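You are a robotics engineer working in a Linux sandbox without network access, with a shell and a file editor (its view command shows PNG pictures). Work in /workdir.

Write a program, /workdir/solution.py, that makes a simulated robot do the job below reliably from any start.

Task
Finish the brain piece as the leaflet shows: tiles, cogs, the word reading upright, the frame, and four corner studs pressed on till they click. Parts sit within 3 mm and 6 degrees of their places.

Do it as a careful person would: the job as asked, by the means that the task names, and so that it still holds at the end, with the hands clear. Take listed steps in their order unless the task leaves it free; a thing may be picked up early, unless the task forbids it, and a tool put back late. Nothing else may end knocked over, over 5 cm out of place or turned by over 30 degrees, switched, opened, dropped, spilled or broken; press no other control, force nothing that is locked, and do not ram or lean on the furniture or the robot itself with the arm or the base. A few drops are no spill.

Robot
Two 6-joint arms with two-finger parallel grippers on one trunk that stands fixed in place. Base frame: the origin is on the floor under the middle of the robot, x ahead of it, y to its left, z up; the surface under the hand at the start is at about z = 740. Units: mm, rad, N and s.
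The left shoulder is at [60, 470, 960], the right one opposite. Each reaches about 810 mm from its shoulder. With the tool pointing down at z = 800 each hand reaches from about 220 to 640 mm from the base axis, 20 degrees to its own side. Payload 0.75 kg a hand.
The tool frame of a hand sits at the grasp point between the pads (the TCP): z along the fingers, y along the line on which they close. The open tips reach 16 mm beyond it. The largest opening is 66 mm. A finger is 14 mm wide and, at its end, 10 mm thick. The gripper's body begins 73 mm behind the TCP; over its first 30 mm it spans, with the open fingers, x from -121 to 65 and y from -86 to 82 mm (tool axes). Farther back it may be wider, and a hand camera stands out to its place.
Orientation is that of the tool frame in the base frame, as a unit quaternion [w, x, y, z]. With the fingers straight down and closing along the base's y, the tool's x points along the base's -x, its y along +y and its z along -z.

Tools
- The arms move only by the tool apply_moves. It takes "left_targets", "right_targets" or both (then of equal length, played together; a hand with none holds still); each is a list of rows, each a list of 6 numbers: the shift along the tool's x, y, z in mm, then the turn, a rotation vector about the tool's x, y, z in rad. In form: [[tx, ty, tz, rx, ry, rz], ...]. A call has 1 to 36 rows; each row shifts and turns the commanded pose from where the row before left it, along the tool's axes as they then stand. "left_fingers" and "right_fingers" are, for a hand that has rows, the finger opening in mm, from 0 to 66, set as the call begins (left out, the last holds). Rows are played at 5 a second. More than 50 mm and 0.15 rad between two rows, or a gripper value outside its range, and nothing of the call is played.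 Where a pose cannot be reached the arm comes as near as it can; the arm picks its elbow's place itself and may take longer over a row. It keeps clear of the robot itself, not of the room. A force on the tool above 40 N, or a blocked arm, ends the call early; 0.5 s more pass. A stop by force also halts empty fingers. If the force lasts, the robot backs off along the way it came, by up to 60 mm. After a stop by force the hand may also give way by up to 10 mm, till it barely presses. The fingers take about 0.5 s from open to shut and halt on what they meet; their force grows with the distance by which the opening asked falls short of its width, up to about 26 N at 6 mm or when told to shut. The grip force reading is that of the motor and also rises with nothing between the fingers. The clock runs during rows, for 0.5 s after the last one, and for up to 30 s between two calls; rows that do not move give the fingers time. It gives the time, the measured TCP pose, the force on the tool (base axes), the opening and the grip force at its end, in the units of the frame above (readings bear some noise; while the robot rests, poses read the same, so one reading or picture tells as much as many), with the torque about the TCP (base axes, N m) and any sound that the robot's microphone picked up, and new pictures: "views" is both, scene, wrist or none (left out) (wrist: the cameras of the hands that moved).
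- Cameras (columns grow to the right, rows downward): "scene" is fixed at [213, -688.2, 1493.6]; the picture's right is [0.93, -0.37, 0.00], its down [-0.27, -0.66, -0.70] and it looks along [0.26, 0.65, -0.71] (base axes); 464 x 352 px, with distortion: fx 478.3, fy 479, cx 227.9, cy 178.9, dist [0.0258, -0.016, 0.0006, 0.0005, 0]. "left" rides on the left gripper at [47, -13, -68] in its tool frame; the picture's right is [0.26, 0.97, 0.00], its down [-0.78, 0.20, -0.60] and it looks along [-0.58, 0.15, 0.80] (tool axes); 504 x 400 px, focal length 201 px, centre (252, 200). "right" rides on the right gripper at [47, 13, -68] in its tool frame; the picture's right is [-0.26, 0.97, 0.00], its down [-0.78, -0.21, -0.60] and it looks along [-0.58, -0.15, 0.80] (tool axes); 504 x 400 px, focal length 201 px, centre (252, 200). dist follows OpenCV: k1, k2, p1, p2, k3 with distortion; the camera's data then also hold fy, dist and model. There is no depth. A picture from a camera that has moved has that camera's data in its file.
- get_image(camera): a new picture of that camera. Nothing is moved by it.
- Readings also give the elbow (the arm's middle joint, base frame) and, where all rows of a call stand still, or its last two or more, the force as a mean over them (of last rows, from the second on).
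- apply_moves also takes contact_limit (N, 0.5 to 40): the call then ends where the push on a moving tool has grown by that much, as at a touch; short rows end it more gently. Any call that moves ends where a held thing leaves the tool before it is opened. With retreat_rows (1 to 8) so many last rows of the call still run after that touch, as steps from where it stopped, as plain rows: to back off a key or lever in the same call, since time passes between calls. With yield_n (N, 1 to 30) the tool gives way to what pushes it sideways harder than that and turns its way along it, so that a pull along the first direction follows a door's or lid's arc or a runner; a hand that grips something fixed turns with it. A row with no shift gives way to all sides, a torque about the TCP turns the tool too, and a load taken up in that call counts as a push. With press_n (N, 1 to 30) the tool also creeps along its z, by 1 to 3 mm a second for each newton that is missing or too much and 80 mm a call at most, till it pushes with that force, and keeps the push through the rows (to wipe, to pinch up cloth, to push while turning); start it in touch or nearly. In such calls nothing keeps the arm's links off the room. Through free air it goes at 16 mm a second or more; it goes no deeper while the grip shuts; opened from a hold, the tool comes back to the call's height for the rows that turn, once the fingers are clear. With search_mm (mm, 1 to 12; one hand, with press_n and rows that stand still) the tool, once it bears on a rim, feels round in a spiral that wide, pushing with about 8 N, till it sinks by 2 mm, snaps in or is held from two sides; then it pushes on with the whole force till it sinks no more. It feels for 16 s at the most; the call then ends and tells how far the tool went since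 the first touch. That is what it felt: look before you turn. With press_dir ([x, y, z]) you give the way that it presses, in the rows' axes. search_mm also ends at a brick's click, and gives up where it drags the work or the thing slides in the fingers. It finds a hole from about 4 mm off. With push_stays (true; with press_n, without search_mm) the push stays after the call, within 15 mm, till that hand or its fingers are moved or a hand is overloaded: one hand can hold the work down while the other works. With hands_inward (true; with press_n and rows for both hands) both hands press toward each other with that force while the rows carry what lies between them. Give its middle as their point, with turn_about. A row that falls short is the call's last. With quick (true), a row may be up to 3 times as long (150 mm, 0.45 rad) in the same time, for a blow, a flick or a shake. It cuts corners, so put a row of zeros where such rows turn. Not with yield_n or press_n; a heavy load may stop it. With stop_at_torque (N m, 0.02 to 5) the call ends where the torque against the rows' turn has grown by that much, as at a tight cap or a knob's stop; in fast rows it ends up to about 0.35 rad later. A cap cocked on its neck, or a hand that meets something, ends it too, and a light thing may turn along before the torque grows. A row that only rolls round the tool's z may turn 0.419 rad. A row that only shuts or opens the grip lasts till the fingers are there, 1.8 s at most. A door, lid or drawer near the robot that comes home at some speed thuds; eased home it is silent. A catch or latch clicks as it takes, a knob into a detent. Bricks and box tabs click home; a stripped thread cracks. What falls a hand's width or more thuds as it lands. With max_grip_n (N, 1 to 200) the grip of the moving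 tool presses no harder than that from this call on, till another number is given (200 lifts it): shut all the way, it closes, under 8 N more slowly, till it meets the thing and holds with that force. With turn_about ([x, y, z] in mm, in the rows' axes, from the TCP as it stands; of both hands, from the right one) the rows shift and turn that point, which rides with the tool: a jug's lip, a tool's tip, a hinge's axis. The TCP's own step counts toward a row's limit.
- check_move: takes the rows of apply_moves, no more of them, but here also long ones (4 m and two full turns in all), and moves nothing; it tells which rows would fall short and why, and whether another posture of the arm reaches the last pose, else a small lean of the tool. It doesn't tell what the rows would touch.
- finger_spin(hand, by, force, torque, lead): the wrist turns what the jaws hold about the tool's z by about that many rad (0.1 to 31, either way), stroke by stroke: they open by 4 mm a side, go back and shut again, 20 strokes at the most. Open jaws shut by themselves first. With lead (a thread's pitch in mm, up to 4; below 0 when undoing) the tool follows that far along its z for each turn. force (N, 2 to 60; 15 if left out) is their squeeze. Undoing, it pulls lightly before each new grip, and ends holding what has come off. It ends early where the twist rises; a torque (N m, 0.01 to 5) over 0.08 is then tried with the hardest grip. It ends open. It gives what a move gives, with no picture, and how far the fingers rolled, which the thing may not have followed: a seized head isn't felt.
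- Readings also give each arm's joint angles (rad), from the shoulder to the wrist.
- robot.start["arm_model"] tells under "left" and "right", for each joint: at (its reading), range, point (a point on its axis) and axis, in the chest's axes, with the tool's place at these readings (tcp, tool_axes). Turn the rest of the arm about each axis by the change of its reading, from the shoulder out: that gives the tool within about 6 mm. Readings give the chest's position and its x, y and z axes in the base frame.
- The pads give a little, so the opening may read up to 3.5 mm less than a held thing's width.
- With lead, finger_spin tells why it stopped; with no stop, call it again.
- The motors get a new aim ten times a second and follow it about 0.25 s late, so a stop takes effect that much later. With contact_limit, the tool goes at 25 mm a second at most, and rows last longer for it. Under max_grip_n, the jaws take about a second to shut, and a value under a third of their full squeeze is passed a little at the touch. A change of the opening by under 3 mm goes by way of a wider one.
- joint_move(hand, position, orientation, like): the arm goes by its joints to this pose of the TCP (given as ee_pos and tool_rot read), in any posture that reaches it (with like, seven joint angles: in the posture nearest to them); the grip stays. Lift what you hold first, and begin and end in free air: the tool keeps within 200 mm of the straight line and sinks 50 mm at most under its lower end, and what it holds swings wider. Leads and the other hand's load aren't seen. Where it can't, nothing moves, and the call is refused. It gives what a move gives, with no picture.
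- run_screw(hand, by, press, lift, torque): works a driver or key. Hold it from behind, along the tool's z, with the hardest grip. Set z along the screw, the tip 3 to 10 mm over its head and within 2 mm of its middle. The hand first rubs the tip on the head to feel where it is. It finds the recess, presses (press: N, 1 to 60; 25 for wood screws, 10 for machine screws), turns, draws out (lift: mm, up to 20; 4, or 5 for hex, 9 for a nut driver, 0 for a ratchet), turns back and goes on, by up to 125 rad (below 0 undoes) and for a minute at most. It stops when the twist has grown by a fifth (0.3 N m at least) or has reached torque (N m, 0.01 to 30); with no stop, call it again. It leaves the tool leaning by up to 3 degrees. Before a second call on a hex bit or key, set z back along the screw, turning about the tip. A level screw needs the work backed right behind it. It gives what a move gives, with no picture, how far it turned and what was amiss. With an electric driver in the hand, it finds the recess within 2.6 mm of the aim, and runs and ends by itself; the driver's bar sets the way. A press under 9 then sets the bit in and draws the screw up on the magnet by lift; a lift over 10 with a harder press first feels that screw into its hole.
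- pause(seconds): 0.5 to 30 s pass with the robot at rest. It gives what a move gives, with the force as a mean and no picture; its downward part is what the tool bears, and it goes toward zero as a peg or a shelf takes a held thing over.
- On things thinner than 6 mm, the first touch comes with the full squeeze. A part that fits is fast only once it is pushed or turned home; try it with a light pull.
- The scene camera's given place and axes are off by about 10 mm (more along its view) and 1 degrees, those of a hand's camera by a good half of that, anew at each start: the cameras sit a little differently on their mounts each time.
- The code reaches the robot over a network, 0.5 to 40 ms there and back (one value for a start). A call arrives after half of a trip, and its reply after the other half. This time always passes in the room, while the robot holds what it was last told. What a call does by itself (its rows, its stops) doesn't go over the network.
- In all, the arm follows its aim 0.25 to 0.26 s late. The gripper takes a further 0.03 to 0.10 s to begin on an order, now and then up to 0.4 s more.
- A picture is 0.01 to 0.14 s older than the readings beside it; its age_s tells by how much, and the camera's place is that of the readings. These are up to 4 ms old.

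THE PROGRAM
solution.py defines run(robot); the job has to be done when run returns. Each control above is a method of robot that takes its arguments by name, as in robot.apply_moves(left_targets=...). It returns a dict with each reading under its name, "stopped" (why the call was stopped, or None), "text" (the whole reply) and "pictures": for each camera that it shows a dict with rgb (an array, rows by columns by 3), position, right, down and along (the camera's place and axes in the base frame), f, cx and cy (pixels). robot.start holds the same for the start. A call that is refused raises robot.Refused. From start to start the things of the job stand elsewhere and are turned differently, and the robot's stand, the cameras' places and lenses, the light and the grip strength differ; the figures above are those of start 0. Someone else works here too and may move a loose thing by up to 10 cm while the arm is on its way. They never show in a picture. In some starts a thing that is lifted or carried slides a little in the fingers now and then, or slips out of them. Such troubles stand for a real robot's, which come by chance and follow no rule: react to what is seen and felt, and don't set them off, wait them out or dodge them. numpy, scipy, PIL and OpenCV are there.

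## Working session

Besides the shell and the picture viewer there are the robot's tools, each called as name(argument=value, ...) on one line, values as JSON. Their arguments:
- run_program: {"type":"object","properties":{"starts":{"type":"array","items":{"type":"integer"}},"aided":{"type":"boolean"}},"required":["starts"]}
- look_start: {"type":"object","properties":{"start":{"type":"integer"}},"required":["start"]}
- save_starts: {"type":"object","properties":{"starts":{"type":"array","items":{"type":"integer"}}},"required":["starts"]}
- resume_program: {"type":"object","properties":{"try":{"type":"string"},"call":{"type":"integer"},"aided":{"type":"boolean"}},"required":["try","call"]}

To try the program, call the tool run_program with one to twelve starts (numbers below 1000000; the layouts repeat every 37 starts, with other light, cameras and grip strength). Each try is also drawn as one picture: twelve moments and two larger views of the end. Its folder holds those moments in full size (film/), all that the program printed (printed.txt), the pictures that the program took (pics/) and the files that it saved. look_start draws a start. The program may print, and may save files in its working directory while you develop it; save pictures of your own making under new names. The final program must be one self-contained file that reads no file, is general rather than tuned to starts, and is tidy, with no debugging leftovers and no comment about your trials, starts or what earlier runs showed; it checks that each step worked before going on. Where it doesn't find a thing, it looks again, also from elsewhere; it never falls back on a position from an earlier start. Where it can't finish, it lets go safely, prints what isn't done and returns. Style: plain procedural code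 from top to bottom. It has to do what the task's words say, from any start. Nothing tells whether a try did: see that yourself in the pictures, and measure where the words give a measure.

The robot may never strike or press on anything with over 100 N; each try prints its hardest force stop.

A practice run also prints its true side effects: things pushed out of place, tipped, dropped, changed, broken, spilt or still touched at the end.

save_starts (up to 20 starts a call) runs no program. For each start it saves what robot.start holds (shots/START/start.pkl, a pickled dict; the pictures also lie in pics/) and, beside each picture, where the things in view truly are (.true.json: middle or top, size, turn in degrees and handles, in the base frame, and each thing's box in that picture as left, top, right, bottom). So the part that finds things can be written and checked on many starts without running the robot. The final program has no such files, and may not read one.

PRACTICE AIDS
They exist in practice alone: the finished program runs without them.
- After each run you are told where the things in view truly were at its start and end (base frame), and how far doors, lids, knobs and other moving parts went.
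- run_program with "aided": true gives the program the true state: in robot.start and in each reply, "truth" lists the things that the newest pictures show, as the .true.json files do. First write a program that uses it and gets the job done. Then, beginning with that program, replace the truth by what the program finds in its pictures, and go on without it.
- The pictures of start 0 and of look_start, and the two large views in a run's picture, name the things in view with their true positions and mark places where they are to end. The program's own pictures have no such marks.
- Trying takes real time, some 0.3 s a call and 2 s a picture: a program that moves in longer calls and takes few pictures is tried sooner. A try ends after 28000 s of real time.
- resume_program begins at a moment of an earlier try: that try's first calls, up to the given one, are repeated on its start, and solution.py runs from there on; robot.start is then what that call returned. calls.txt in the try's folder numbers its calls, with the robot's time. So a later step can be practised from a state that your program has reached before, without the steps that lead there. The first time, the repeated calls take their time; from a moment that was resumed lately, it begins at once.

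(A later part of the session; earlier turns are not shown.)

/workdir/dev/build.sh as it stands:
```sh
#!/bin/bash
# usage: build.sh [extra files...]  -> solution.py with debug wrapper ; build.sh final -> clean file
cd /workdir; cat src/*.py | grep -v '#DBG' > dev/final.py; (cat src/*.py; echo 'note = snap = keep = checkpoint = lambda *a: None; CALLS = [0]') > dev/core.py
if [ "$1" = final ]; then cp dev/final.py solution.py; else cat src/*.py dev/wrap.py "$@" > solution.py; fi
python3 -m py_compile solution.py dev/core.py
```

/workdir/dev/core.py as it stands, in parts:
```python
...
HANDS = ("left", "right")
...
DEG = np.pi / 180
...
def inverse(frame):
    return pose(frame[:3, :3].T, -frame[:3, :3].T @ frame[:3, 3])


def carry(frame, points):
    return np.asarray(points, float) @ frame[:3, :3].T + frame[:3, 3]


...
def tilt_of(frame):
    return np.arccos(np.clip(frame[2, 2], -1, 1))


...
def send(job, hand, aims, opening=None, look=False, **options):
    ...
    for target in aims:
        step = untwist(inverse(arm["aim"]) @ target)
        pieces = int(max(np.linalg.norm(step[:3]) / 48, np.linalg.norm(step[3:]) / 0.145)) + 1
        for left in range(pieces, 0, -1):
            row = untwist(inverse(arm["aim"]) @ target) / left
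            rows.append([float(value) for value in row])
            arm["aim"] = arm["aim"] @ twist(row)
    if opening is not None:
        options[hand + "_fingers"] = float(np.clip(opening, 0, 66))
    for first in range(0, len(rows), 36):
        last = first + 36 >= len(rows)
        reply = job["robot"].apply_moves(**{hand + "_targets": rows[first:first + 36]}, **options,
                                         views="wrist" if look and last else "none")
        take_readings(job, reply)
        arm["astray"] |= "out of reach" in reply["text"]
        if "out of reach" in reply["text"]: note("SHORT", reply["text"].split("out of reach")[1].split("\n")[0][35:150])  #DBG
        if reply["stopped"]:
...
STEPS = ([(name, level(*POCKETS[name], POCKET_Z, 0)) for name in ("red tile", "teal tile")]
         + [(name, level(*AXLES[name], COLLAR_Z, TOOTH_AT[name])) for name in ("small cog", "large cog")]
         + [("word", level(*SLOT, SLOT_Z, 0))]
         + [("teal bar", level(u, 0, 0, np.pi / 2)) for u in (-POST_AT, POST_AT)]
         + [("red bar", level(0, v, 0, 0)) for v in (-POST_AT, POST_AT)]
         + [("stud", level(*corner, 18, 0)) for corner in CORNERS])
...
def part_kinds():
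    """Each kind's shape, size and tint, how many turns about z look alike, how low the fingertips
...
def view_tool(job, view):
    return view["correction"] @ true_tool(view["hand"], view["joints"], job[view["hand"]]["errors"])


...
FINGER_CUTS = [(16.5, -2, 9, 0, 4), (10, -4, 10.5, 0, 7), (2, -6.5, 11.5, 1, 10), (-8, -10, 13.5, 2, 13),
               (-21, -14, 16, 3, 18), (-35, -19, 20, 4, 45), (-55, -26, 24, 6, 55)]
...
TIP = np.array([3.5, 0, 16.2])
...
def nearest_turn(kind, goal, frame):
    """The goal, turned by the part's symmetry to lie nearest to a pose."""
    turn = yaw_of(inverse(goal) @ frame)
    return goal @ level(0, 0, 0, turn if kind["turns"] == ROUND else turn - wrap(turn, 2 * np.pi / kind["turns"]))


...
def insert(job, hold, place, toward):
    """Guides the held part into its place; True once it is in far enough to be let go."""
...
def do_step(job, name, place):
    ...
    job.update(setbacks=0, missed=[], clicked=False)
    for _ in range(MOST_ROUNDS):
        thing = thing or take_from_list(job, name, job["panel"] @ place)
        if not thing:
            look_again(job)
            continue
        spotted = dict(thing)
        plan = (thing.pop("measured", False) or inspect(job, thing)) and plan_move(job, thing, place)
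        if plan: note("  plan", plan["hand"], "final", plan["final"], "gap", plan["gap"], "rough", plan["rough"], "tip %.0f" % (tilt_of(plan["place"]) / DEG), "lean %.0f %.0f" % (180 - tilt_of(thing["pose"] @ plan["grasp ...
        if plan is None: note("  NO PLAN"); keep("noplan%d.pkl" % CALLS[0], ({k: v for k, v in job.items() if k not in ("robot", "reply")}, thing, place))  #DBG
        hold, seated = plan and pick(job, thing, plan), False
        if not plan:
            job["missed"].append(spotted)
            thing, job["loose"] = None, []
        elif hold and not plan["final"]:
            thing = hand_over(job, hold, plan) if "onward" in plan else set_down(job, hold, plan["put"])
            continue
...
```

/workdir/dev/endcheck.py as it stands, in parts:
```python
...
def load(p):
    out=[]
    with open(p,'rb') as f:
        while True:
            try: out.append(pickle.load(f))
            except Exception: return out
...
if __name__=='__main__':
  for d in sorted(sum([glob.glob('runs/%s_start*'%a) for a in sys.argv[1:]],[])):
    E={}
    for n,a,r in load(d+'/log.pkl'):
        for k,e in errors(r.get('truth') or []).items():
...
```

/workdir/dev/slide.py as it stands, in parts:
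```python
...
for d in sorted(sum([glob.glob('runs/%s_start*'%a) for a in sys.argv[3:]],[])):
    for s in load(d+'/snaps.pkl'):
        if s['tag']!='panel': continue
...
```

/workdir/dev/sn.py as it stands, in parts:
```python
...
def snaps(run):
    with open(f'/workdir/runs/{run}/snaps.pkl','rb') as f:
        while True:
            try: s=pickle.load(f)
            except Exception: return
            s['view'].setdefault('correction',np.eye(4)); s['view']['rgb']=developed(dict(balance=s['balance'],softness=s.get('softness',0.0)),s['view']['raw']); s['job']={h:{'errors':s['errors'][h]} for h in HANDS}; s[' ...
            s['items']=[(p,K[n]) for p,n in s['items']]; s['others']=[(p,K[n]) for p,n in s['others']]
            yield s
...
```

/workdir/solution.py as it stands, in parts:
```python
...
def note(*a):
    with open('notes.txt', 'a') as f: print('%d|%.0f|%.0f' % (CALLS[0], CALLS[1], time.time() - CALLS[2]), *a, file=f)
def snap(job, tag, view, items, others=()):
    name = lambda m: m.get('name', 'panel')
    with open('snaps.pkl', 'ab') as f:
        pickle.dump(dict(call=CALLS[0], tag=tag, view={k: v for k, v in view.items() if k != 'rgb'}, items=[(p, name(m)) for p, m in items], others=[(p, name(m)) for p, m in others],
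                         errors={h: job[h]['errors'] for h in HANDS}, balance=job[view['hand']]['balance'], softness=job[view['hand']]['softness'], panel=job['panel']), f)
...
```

View /workdir/dev/a.png

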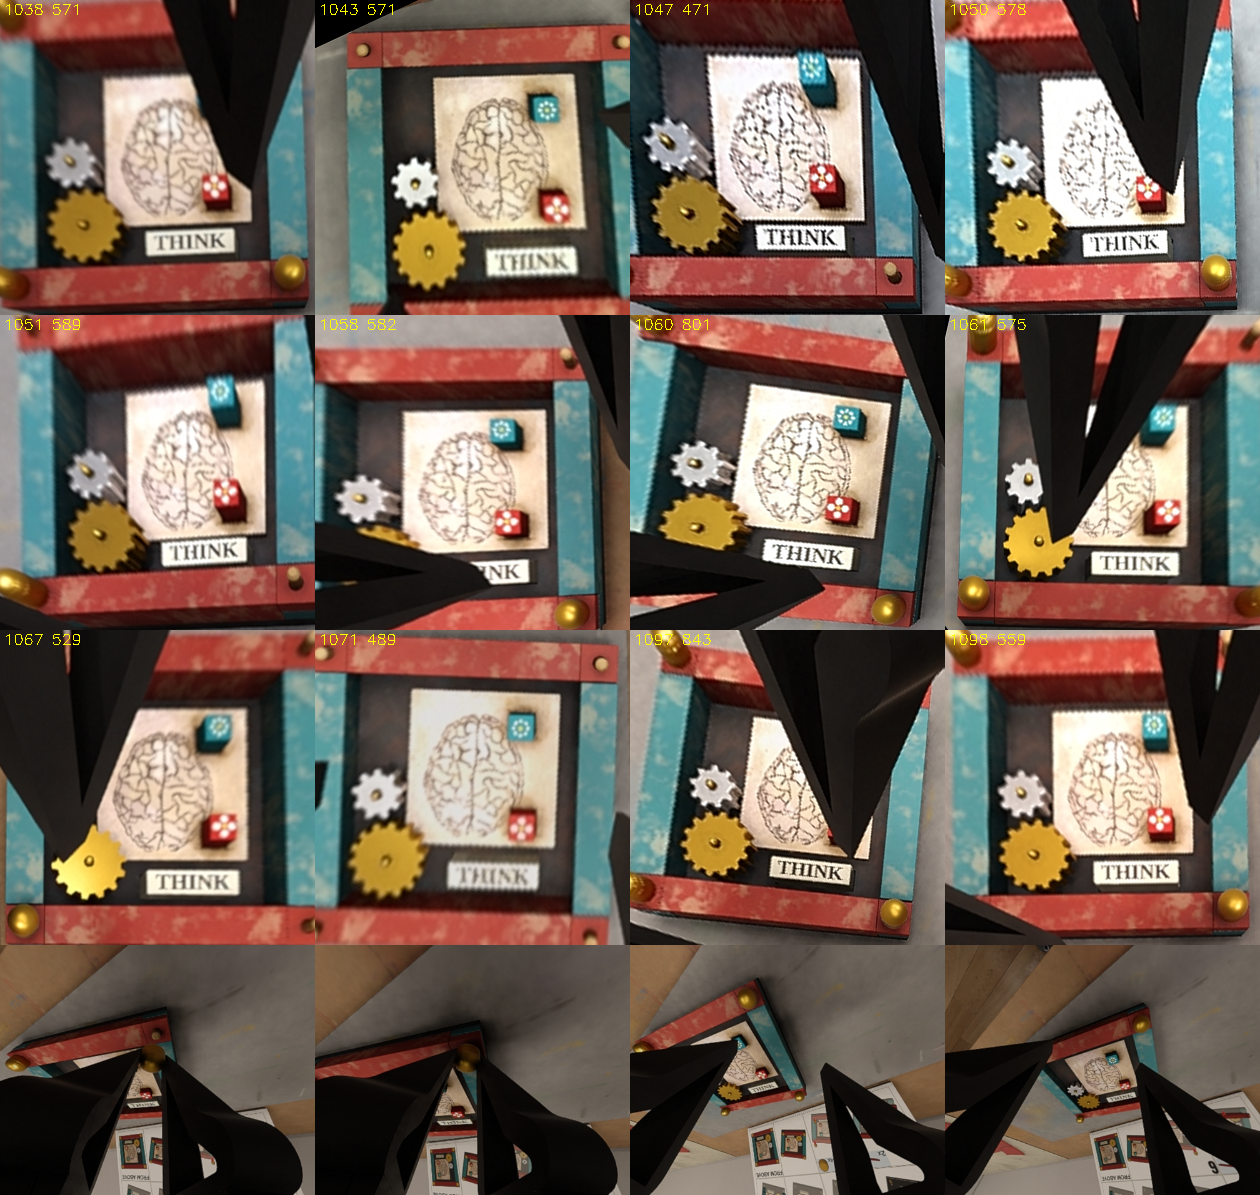

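```bash
cd /workdir && cat > dev/gap.py <<'E'
import sys, glob; sys.path.insert(0,'dev')
from core import *
from endcheck import load
np.set_printoptions(suppress=True,precision=1,linewidth=220)
K=part_kinds()
def dist(P,solids):
    return min((P@s[:,:3].T+s[:,3]).max(1).min() for s in solids)
for d in sorted(sum([glob.glob('runs/%s_start*'%a) for a in sys.argv[1:]],[])):
    S=load(d+'/snaps.pkl'); L=load(d+'/log.pkl')
    for s,nx in zip(S,S[1:]):
        if s['tag']=='held' and nx['tag']=='panel' and s['items'][0][1]=='red bar' and len(nx['others'])==len(s['others'])-1:
            v=s['view']; h=v['hand']; job={x:{'errors':s['errors'][x]} for x in HANDS}
            bar=inverse(s['panel'])@s['items'][0][0]
            if bar[1,3]>0 or bar[2,3]>5: continue
            goal=nearest_turn(K['red bar'],STEPS[7][1],bar); tool=goal@inverse(s['items'][0][0])@view_tool(job,v)
            tool=inverse(s['panel'])@view_tool(job,v)
            pts=np.array([(x,sd*(14.5+y),z) for z,x0,x1,y0,y1 in FINGER_CUTS[:4] for sd in(-1,1) for x in np.linspace(x0,x1,9) for y in np.linspace(y0,y1,4)]); 
            P=carry(tool,pts); out=[]
            for nm,pl in STEPS[:7]:
                out.append(dist(carry(inverse(pl),P),K[nm]['solids']))
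            nxt=[(a,r) for n,a,r in L[s['call']:s['call']+3] if a.get(h+'_fingers')]
            i=[i for i in range(s['call'],s['call']+4) if L[i][1].get(h+'_fingers')]
            if not i: continue
            i=i[0]; jump=np.linalg.norm(np.subtract(L[i][2][h+'_ee_pos'],L[i-1][2][h+'_ee_pos']))
            print(d[5:],s['call'],h[0],'tip',carry(tool,TIP),'lean %.0f'%(180-tilt_of(tool)/DEG),'gaps L.cog/word/teal',np.array(out[3:]),'jump %.1f w %.1f'%(jump,L[i][2][h+'_width']),'STOP'*bool(L[i][2]['stopped']))
E
python3 dev/gap.py 040 036 031
```

```text
031_start119 363 r tip [ 59.7 -88.    6.3] lean 5 gaps L.cog/word/teal [ 68.4   1.8 120.3   9.5] jump 1.6 w 28.1 
031_start146 407 r tip [ 59.6 -88.3   6.5] lean 0 gaps L.cog/word/teal [ 70.1   3.1 122.    8.5] jump 0.7 w 29.1 
031_start147 352 r tip [ 60.  -87.8   7.6] lean 3 gaps L.cog/word/teal [ 69.3   3.3 121.2   8.8] jump 0.7 w 29.3 
031_start148 421 r tip [ 60.7 -87.4   5.4] lean 1 gaps L.cog/word/teal [ 70.9   1.8 122.6   7.5] jump 1.2 w 29.0 
031_start149 358 r tip [ 60.2 -88.    3.1] lean 2 gaps L.cog/word/teal [ 70.8   0.8 122.6   7.7] jump 0.9 w 28.9 
031_start150 399 r tip [ 59.7 -87.7   6.5] lean 5 gaps L.cog/word/teal [ 68.1   1.6 120.1   9.6] jump 0.7 w 28.7 
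031_start151 450 l tip [ 59.6 -88.1   5.5] lean 4 gaps L.cog/word/teal [ 68.6   1.7 120.1   9.3] jump 2.1 w 28.8 
031_start152 361 r tip [ 60.8 -87.2   5.6] lean 1 gaps L.cog/word/teal [ 71.1   2.1 122.7   7.3] jump 2.0 w 28.6 
031_start153 376 r tip [ 60.5 -87.5   5.8] lean 1 gaps L.cog/word/teal [ 70.5   2.3 122.5   7.8] jump 0.8 w 28.8 
031_start154 469 r tip [ 60.1 -87.3   6.7] lean 5 gaps L.cog/word/teal [ 68.6   1.6 120.6   9.1] jump 1.6 w 28.9 
031_start155 373 r tip [-20.6 -86.5   7.8] lean 9 gaps L.cog/word/teal [ 2.2  6.3 41.6 86.7] jump 1.1 w 29.0 
031_start156 343 r tip [ 59.  -88.7   8.4] lean 1 gaps L.cog/word/teal [ 69.2   4.2 121.1   9.3] jump 0.6 w 28.9 
036_start148 433 r tip [ 60.9 -88.1   5.5] lean 2 gaps L.cog/word/teal [ 71.    2.  122.5   7.4] jump 1.0 w 28.8 
036_start149 347 r tip [ 61.  -88.4   7.3] lean 2 gaps L.cog/word/teal [ 71.1   3.1 123.    7.3] jump 2.9 w 29.0 
036_start157 426 r tip [ 57.8 -87.6   8.1] lean 2 gaps L.cog/word/teal [ 68.3   3.1 120.1  10.2] jump 1.0 w 29.1 
036_start158 355 r tip [-19.4 -88.8   5.1] lean 0 gaps L.cog/word/teal [ 5.2  3.9 46.5 81.9] jump 1.7 w 28.7 
036_start159 383 r tip [ 60.9 -87.1   4.3] lean 1 gaps L.cog/word/teal [ 71.2   1.4 123.1   7.2] jump 1.4 w 28.7 
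036_start160 350 r tip [ 59.6 -88.4   6.2] lean 1 gaps L.cog/word/teal [ 69.8   2.5 121.7   8.6] jump 1.4 w 29.2 
036_start161 411 r tip [ 59.6 -88.5   5.6] lean 6 gaps L.cog/word/teal [ 67.7   0.9 119.6  10. ] jump 0.9 w 29.1 
036_start162 353 r tip [ 60.  -88.    7.5] lean 9 gaps L.cog/word/teal [ 74.6   3.5 126.5   5.9] jump 0.4 w 29.0 
036_start163 396 r tip [ 58.6 -88.2   8.1] lean 4 gaps L.cog/word/teal [ 70.7   3.8 122.6   8.6] jump 0.4 w 28.9 
036_start164 485 l tip [ 59.5 -87.    8.3] lean 1 gaps L.cog/word/teal [ 70.    2.5 121.9   8.5] jump 0.3 w 29.0 
036_start165 357 r tip [ 59.9 -88.8   5.3] lean 0 gaps L.cog/word/teal [ 70.2   1.7 122.    8.3] jump 2.2 w 29.0 
036_start166 433 l tip [ 49.6 -87.7  10.1] lean 23 gaps L.cog/word/teal [ 69.1   3.2 120.3  10.6] jump 0.9 w 29.2 
040_start1038 361 r tip [ 59.  -88.6   6.7] lean 1 gaps L.cog/word/teal [ 69.    3.2 120.8   9.4] jump 2.3 w 28.8 
040_start1047 338 r tip [ 59.5 -87.5   5.4] lean 1 gaps L.cog/word/teal [ 69.6   1.8 121.5   8.8] jump 2.2 w 28.5 
040_start1050 367 r tip [ 59.4 -88.6   7.5] lean 9 gaps L.cog/word/teal [ 74.1   4.1 126.    6.4] jump 2.9 w 28.8 
040_start1051 394 r tip [ 60.1 -87.5   6.5] lean 9 gaps L.cog/word/teal [ 74.4   3.  126.4   5.9] jump 1.6 w 28.7 
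040_start1058 359 l tip [ 50.2 -87.9   9.9] lean 18 gaps L.cog/word/teal [ 68.8   3.4 120.8  11.5] jump 1.4 w 28.9 
040_start1060 502 l tip [ 61.  -88.2   7.6] lean 1 gaps L.cog/word/teal [ 71.1   3.8 122.9   7.3] jump 1.2 w 29.2 
040_start1061 352 r tip [ 59.  -88.5   8.9] lean 9 gaps L.cog/word/teal [ 73.6   4.  125.    6.8] jump 1.0 w 31.4 STOP
040_start1067 397 r tip [-19.8 -88.7   6.6] lean 1 gaps L.cog/word/teal [ 4.9  4.2 46.3 82.1] jump 0.6 w 29.1 
040_start1071 383 r tip [ 59.9 -88.4   6.2] lean 0 gaps L.cog/word/teal [ 70.1   2.6 121.9   8.4] jump 1.0 w 29.1 
040_start1097 508 l tip [ 58.1 -87.9   7.1] lean 16 gaps L.cog/word/teal [ 75.7   3.4 127.6   6.4] jump 2.3 w 29.4 STOP
040_start1098 364 r tip [ 59.6 -88.5   9.2] lean 2 gaps L.cog/word/teal [ 71.2   4.  123.    7.9] jump 0.3 w 28.9 
```

```bash
cd /workdir && awk '/STEP 2/,/STEP 3/' runs/040_start1060/notes.txt | grep -v "lower" | cut -c1-190; echo; for s in 1038 1043 1047 1050 1051 1058 1061 1067 1071 1097 1098; do echo "$s: $(awk '/STEP 2/,/STEP 4/' runs/040_start$s/notes.txt | grep "plan \|closed\|check" | sed 's/.*plan.*lean \([0-9]*\) \([0-9]*\).*/L\1/; s/.*closed w \([0-9.]*\) of [0-9.]* \(\[.*\]\).*/w\1 \2/; s/.*check \([0-9.]*\).*\(True\|False\).*\[\(.*\)\] \[.*/\2(\3)/' | tr -s ' ' | tr '\n' ' ')"; done
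```

```text
96|196|271 STEP 2 small cog
96|196|272   travel left 0 [310. 400. 980.]
98|201|277   travel right 0 [ 505.62 -173.97  839.9 ]
100|206|285   inspect small cog True 0.93 [ 507.2  -224.1   750.61] tilt 0 yaw -6 False
100|206|285   plan right final True gap 5 rough False tip 0 lean 50 50 reach 561 573 [514.87  91.95 780.11]
100|206|285   travel right 0 [ 510.72 -228.66  815.22]
101|212|290   hover 0.86 n 50 l 0.50 [-1.17  1.8  -0.64] [-0.06 -0.08  0.  ]
102|213|293   hover 0.93 n 50 l 0.50 [-0.1   0.1   0.16] [ 0.08  0.01 -0.18]
109|219|299   closed w 29.5 of 32.0 [1.17 2.86 2.19] 21.1
110|220|302   teeth [0.39 0.39 0.37]
110|220|303   slid? 0.39 -> 0.85
110|220|303   held 0.85 n 47 w 29.5 l 0.50 [-2.09 -0.28  0.27] [-2.98  0.1  -4.44]
110|220|303   travel right 40 [514.94  92.91 816.37]
111|226|311   teeth [0.84 0.79 0.74]
111|226|311   held 0.84 n 47 w 29.5 l 0.50 [-0.97 -0.11 -0.11] [ 0.58 -0.13 -0.13]
111|226|312   panel 0.92 n 184 whole 0.92 [-0.31 -0.33 -0.17] [ 0.    0.12 -0.07] [463.8  90.7]
122|235|326   teeth [0.9  0.79 0.73]
122|235|326   held 0.90 n 47 w 29.5 l 0.50 [-0.06 -0.71  0.3 ] [ 0.05  0.08 -0.1 ]
122|235|326   close 0.87 n 127 [-0.26  0.33  0.28]
122|235|326   left 7.7 tilt 3.7 [-0.49  0.33  7.54]
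131|242|346   teeth [0.84 0.66 0.72]
131|242|346   held 0.84 n 29 w 29.2 l 0.50 [-2.01  0.42 -3.02] [ 0.38  0.01 -0.09]
131|242|346   close 0.80 n 93 [ 0.23 -0.08  0.05]
131|242|346   left 0.6 tilt 4.1 [-2.17  2.26  0.38]
134|245|353   travel right 0 [ 310. -400.  980.]
135|251|358 ASTRAY right [ 5.68 36.32 -4.02 -8.38  1.07  8.88]
136|252|359   travel left 0 [547.77 134.12 858.1 ]
138|257|367   panel 0.87 n 439 whole 0.86 [0.99 0.77 0.21] [-0.    0.08  0.33] [464.75  91.61]
138|257|368   check 0.91 n 76 l 0.50 True lift 0.2 [-0.63  0.57  0.2  -0.12  0.41  4.53] [0.91 0.45 0.91 0.91 0.63 0.76 0.91 0.54 0.91 0.91 0.45 0.91 0.87 0.34 0.72]
138|257|368   SETBACK 1
138|257|368   plan left final True gap 5 rough False tip 0 lean 10 10 reach 560 559 [520.22  96.25 780.32]
138|257|368   travel left 0 [520.92  96.67 830.51]
139|260|372   hover 0.90 n 38 l 0.50 [-0.02 -0.01  0.19] [-0.01 -0.02 -0.16]
140|262|374   hover 0.87 n 38 l 0.50 [-0.   -0.13  0.35] [ 0.   -0.09 -0.27]
147|267|382   closed w 29.7 of 32.0 [-0.96 -0.05 -1.32] 21.3
148|269|386   teeth [0.89 0.64 0.6 ]
148|269|386   held 0.89 n 48 w 29.6 l 0.50 [-0.32 -0.34 -0.74] [-0.18  0.19 -0.65]
148|269|386   travel left 0 [519.8   96.6  817.18]
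149|272|391   teeth [0.9  0.6  0.61]
149|272|391   held 0.90 n 48 w 29.6 l 0.50 [-0.07  0.07  0.08] [ 0.06 -0.01 -0.1 ]
149|272|391   panel 0.90 n 155 whole 0.86 [-0.91  1.31  0.35] [-0.03  0.05  0.47] [463.92  92.51]
161|281|407   teeth [0.89 0.66 0.66]
161|281|407   held 0.89 n 48 w 29.6 l 0.50 [-0.3  -0.05 -0.04] [ 0.12 -0.02 -0.29]
161|281|407   close 0.93 n 95 [-0.28 -0.03  0.05]
161|281|407   left 9.0 tilt 1.1 [0.18 0.13 8.9 ]
168|287|420   teeth [0.84 0.62 0.82]
168|287|420   held 0.84 n 36 w 29.7 l 0.50 [-0.44 -0.47 -2.89] [ 0.67  0.   -0.  ]
168|287|420   close 0.87 n 72 [ 0.54 -0.21  0.05]
168|287|420   left 0.6 tilt 0.7 [0.07 0.77 0.52]
171|291|426   travel left 0 [552.93 129.1  858.33]
173|295|433   panel 0.88 n 438 whole 0.88 [-0.04  0.01  0.43] [ 0.01  0.03 -0.07] [464.24  92.38]
173|295|434   check 0.91 n 74 l 0.50 True lift 0.3 [ 0.02  0.74  0.21 -0.13  1.38  4.43] [0.9  0.61 0.9  0.91 0.62 0.55 0.91 0.56 0.91 0.91 0.58 0.91 0.91 0.44 0.91]
173|295|434   SETBACK 2
173|295|434   plan left final True gap 5 rough False tip 0 lean 9 10 reach 563 559 [519.9   97.68 780.32]
173|295|434   travel left 0 [520.49  96.34 830.49]
174|298|438   hover 0.90 n 36 l 0.50 [0.17 0.1  0.61] [-0.01 -0.11  0.07]
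175|300|440   hover 0.87 n 36 l 0.50 [-0.21  0.19  0.43] [ 0.   -0.15  0.06]
183|306|448   closed w 29.6 of 32.0 [ 0.85  0.92 -0.45] 21.1
184|308|452   teeth [0.85 0.7  0.63]
184|308|452   held 0.85 n 48 w 29.6 l 0.50 [ 0.67 -0.11 -0.09] [-0.44  0.22 -0.53]
184|308|452   travel left 0 [520.49  97.18 818.41]
185|312|458   teeth [0.88 0.64 0.66]
185|312|458   held 0.88 n 47 w 29.6 l 0.50 [ 0.38 -0.11  0.44] [ 0.03 -0.11 -0.07]
185|312|458   panel 0.94 n 163 whole 0.94 [-1.35  1.19  0.32] [-0.01 -0.    0.44] [462.92  93.15]
196|320|472   teeth [0.87 0.67 0.67]
196|320|472   held 0.87 n 47 w 29.6 l 0.50 [0.44 0.06 0.47] [ 0.01 -0.07 -0.09]
196|320|472   close 0.92 n 85 [-0.11  0.02 -0.11]
196|320|472   left 7.8 tilt 1.3 [ 0.03 -0.31  7.71]
202|325|482   teeth [0.86 0.55 0.52]
202|325|482   held 0.86 n 36 w 29.6 l 0.50 [-0.02  0.05 -0.14] [ 0.01 -0.07 -0.09]
202|325|482   close 0.91 n 75 [ 0.03 -0.23  0.24]
202|325|482   left 0.9 tilt 1.4 [ 0.42 -0.2   0.87]
205|329|487   travel left 0 [551.04 129.62 858.68]
207|333|493   panel 0.84 n 438 whole 0.83 [0.07 0.15 0.51] [ 0.01  0.   -0.01] [462.97  93.17]
207|333|493   check 0.92 n 72 l 0.50 True lift 0.2 [ 0.65  0.1   0.18  0.53  1.05 -0.62] [0.91 0.61 0.56 0.92 0.62 0.54 0.91 0.66 0.56 0.92 0.65 0.47 0.91 0.86 0.42]
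207|333|493 STEP 3 large cog

1038: L35 w28.7 [ 0.7 0.59 -1.57] True( 0.22 -0.47 0.29 -1.59 -0.1 -0.17) L0 w44.9 [ 0.68 1.1 -1.65] True( 0.24 -0.33 0.73 -0.02 -0.05 0.11) 
1043: L1 w29.2 [ 0.8 -0.04 0.64] True( 0.5 -0.5 0.39 -1.27 -0.3 1.04) L50 w45.8 [ 0.19 -0.29 -0.17] True( 0.6 -0.19 0.99 1.41 -1.19 -0.12) 
1047: L35 w30.0 [ 0.39 -0.42 -0.19] True( 0.62 0.38 0.16 0.79 -0.47 0.24) L3 w45.0 [ 0.14 -1.05 -0.69] True( 0.08 -0.12 0.85 -0.1 -0.28 0.72) 
1050: L38 w28.6 [-1.74 0.16 2.31] True(-0.17 0.49 0.36 0.52 1.55 -0. ) L0 w45.2 [2.34 0.21 2.2 ] True( 0.31 0.37 0.94 0.12 -0.4 -0.18) 
1051: L18 w30.0 [-2.03 0.45 0.96] True( 0.29 0.07 0.3 -0.25 1.74 -0.09) L5 w44.7 [ 1.97 -0.33 1.41] True(-0.07 -0.29 1.01 -0.06 -0.64 -1. ) 
1058: L35 w29.5 [-1.85 1.09 -0.77] True( 0.71 -0.4 0.3 -0.54 -0.44 1.5 ) L2 w45.2 [ 0.56 0.35 -0.11] True(-0.08 -0.59 0.82 -1.35 -1.41 -0.22) 
1061: L45 w28.9 [ 3.27 -0.6 0.84] True( 0.15 -0.11 0.41 0.95 -0.6 0.01) L5 w45.6 [3.21 0.92 1.79] True( 0.05 -0.43 0.87 -0.57 -0.06 -1.65) 
1067: L0 w30.2 [-0.93 1.07 -0.44] True(-0.43 0.05 0.16 -0.37 0.84 -1.02) L45 w45.9 [-1.32 -0.59 -0.77] True( 0. 0.03 1.04 -0.01 0.1 0.44) 
1071: L45 w29.3 [ 1.62 -0.57 -0.04] True( 0.07 0.61 0.38 0.43 -1.05 0.18) L29 w45.6 [ 0.85 -0.2 -0.45] True(0.16 0.62 0.89 0.71 1.46 0.14) 
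1097: L50 w29.1 [ 0.21 0.53 -0.18] True(-0.46 -0.77 0.13 -0.43 -0.05 0.1 ) L0 w44.5 [ 0.58 -1.84 -0.38] True( 0.2 0.29 0.55 -0.28 -1.08 0.09) 
1098: L45 w29.6 [-0.07 -0.18 -0.16] True( 0.08 0.71 0.23 0.4 -0.61 -0.17) L5 w45.7 [ 0.38 -0.85 0.73] True(-0.13 -0.09 0.9 -0.68 -0.35 -0.92) 
```

```bash
cd /workdir && dev/build.sh final && cp solution.py dev/final_v2.py && grep -c "DBG\|note(\|snap(\|TRACE" solution.py; awk 'length>120' solution.py | wc -l
```

```text
0
0
```

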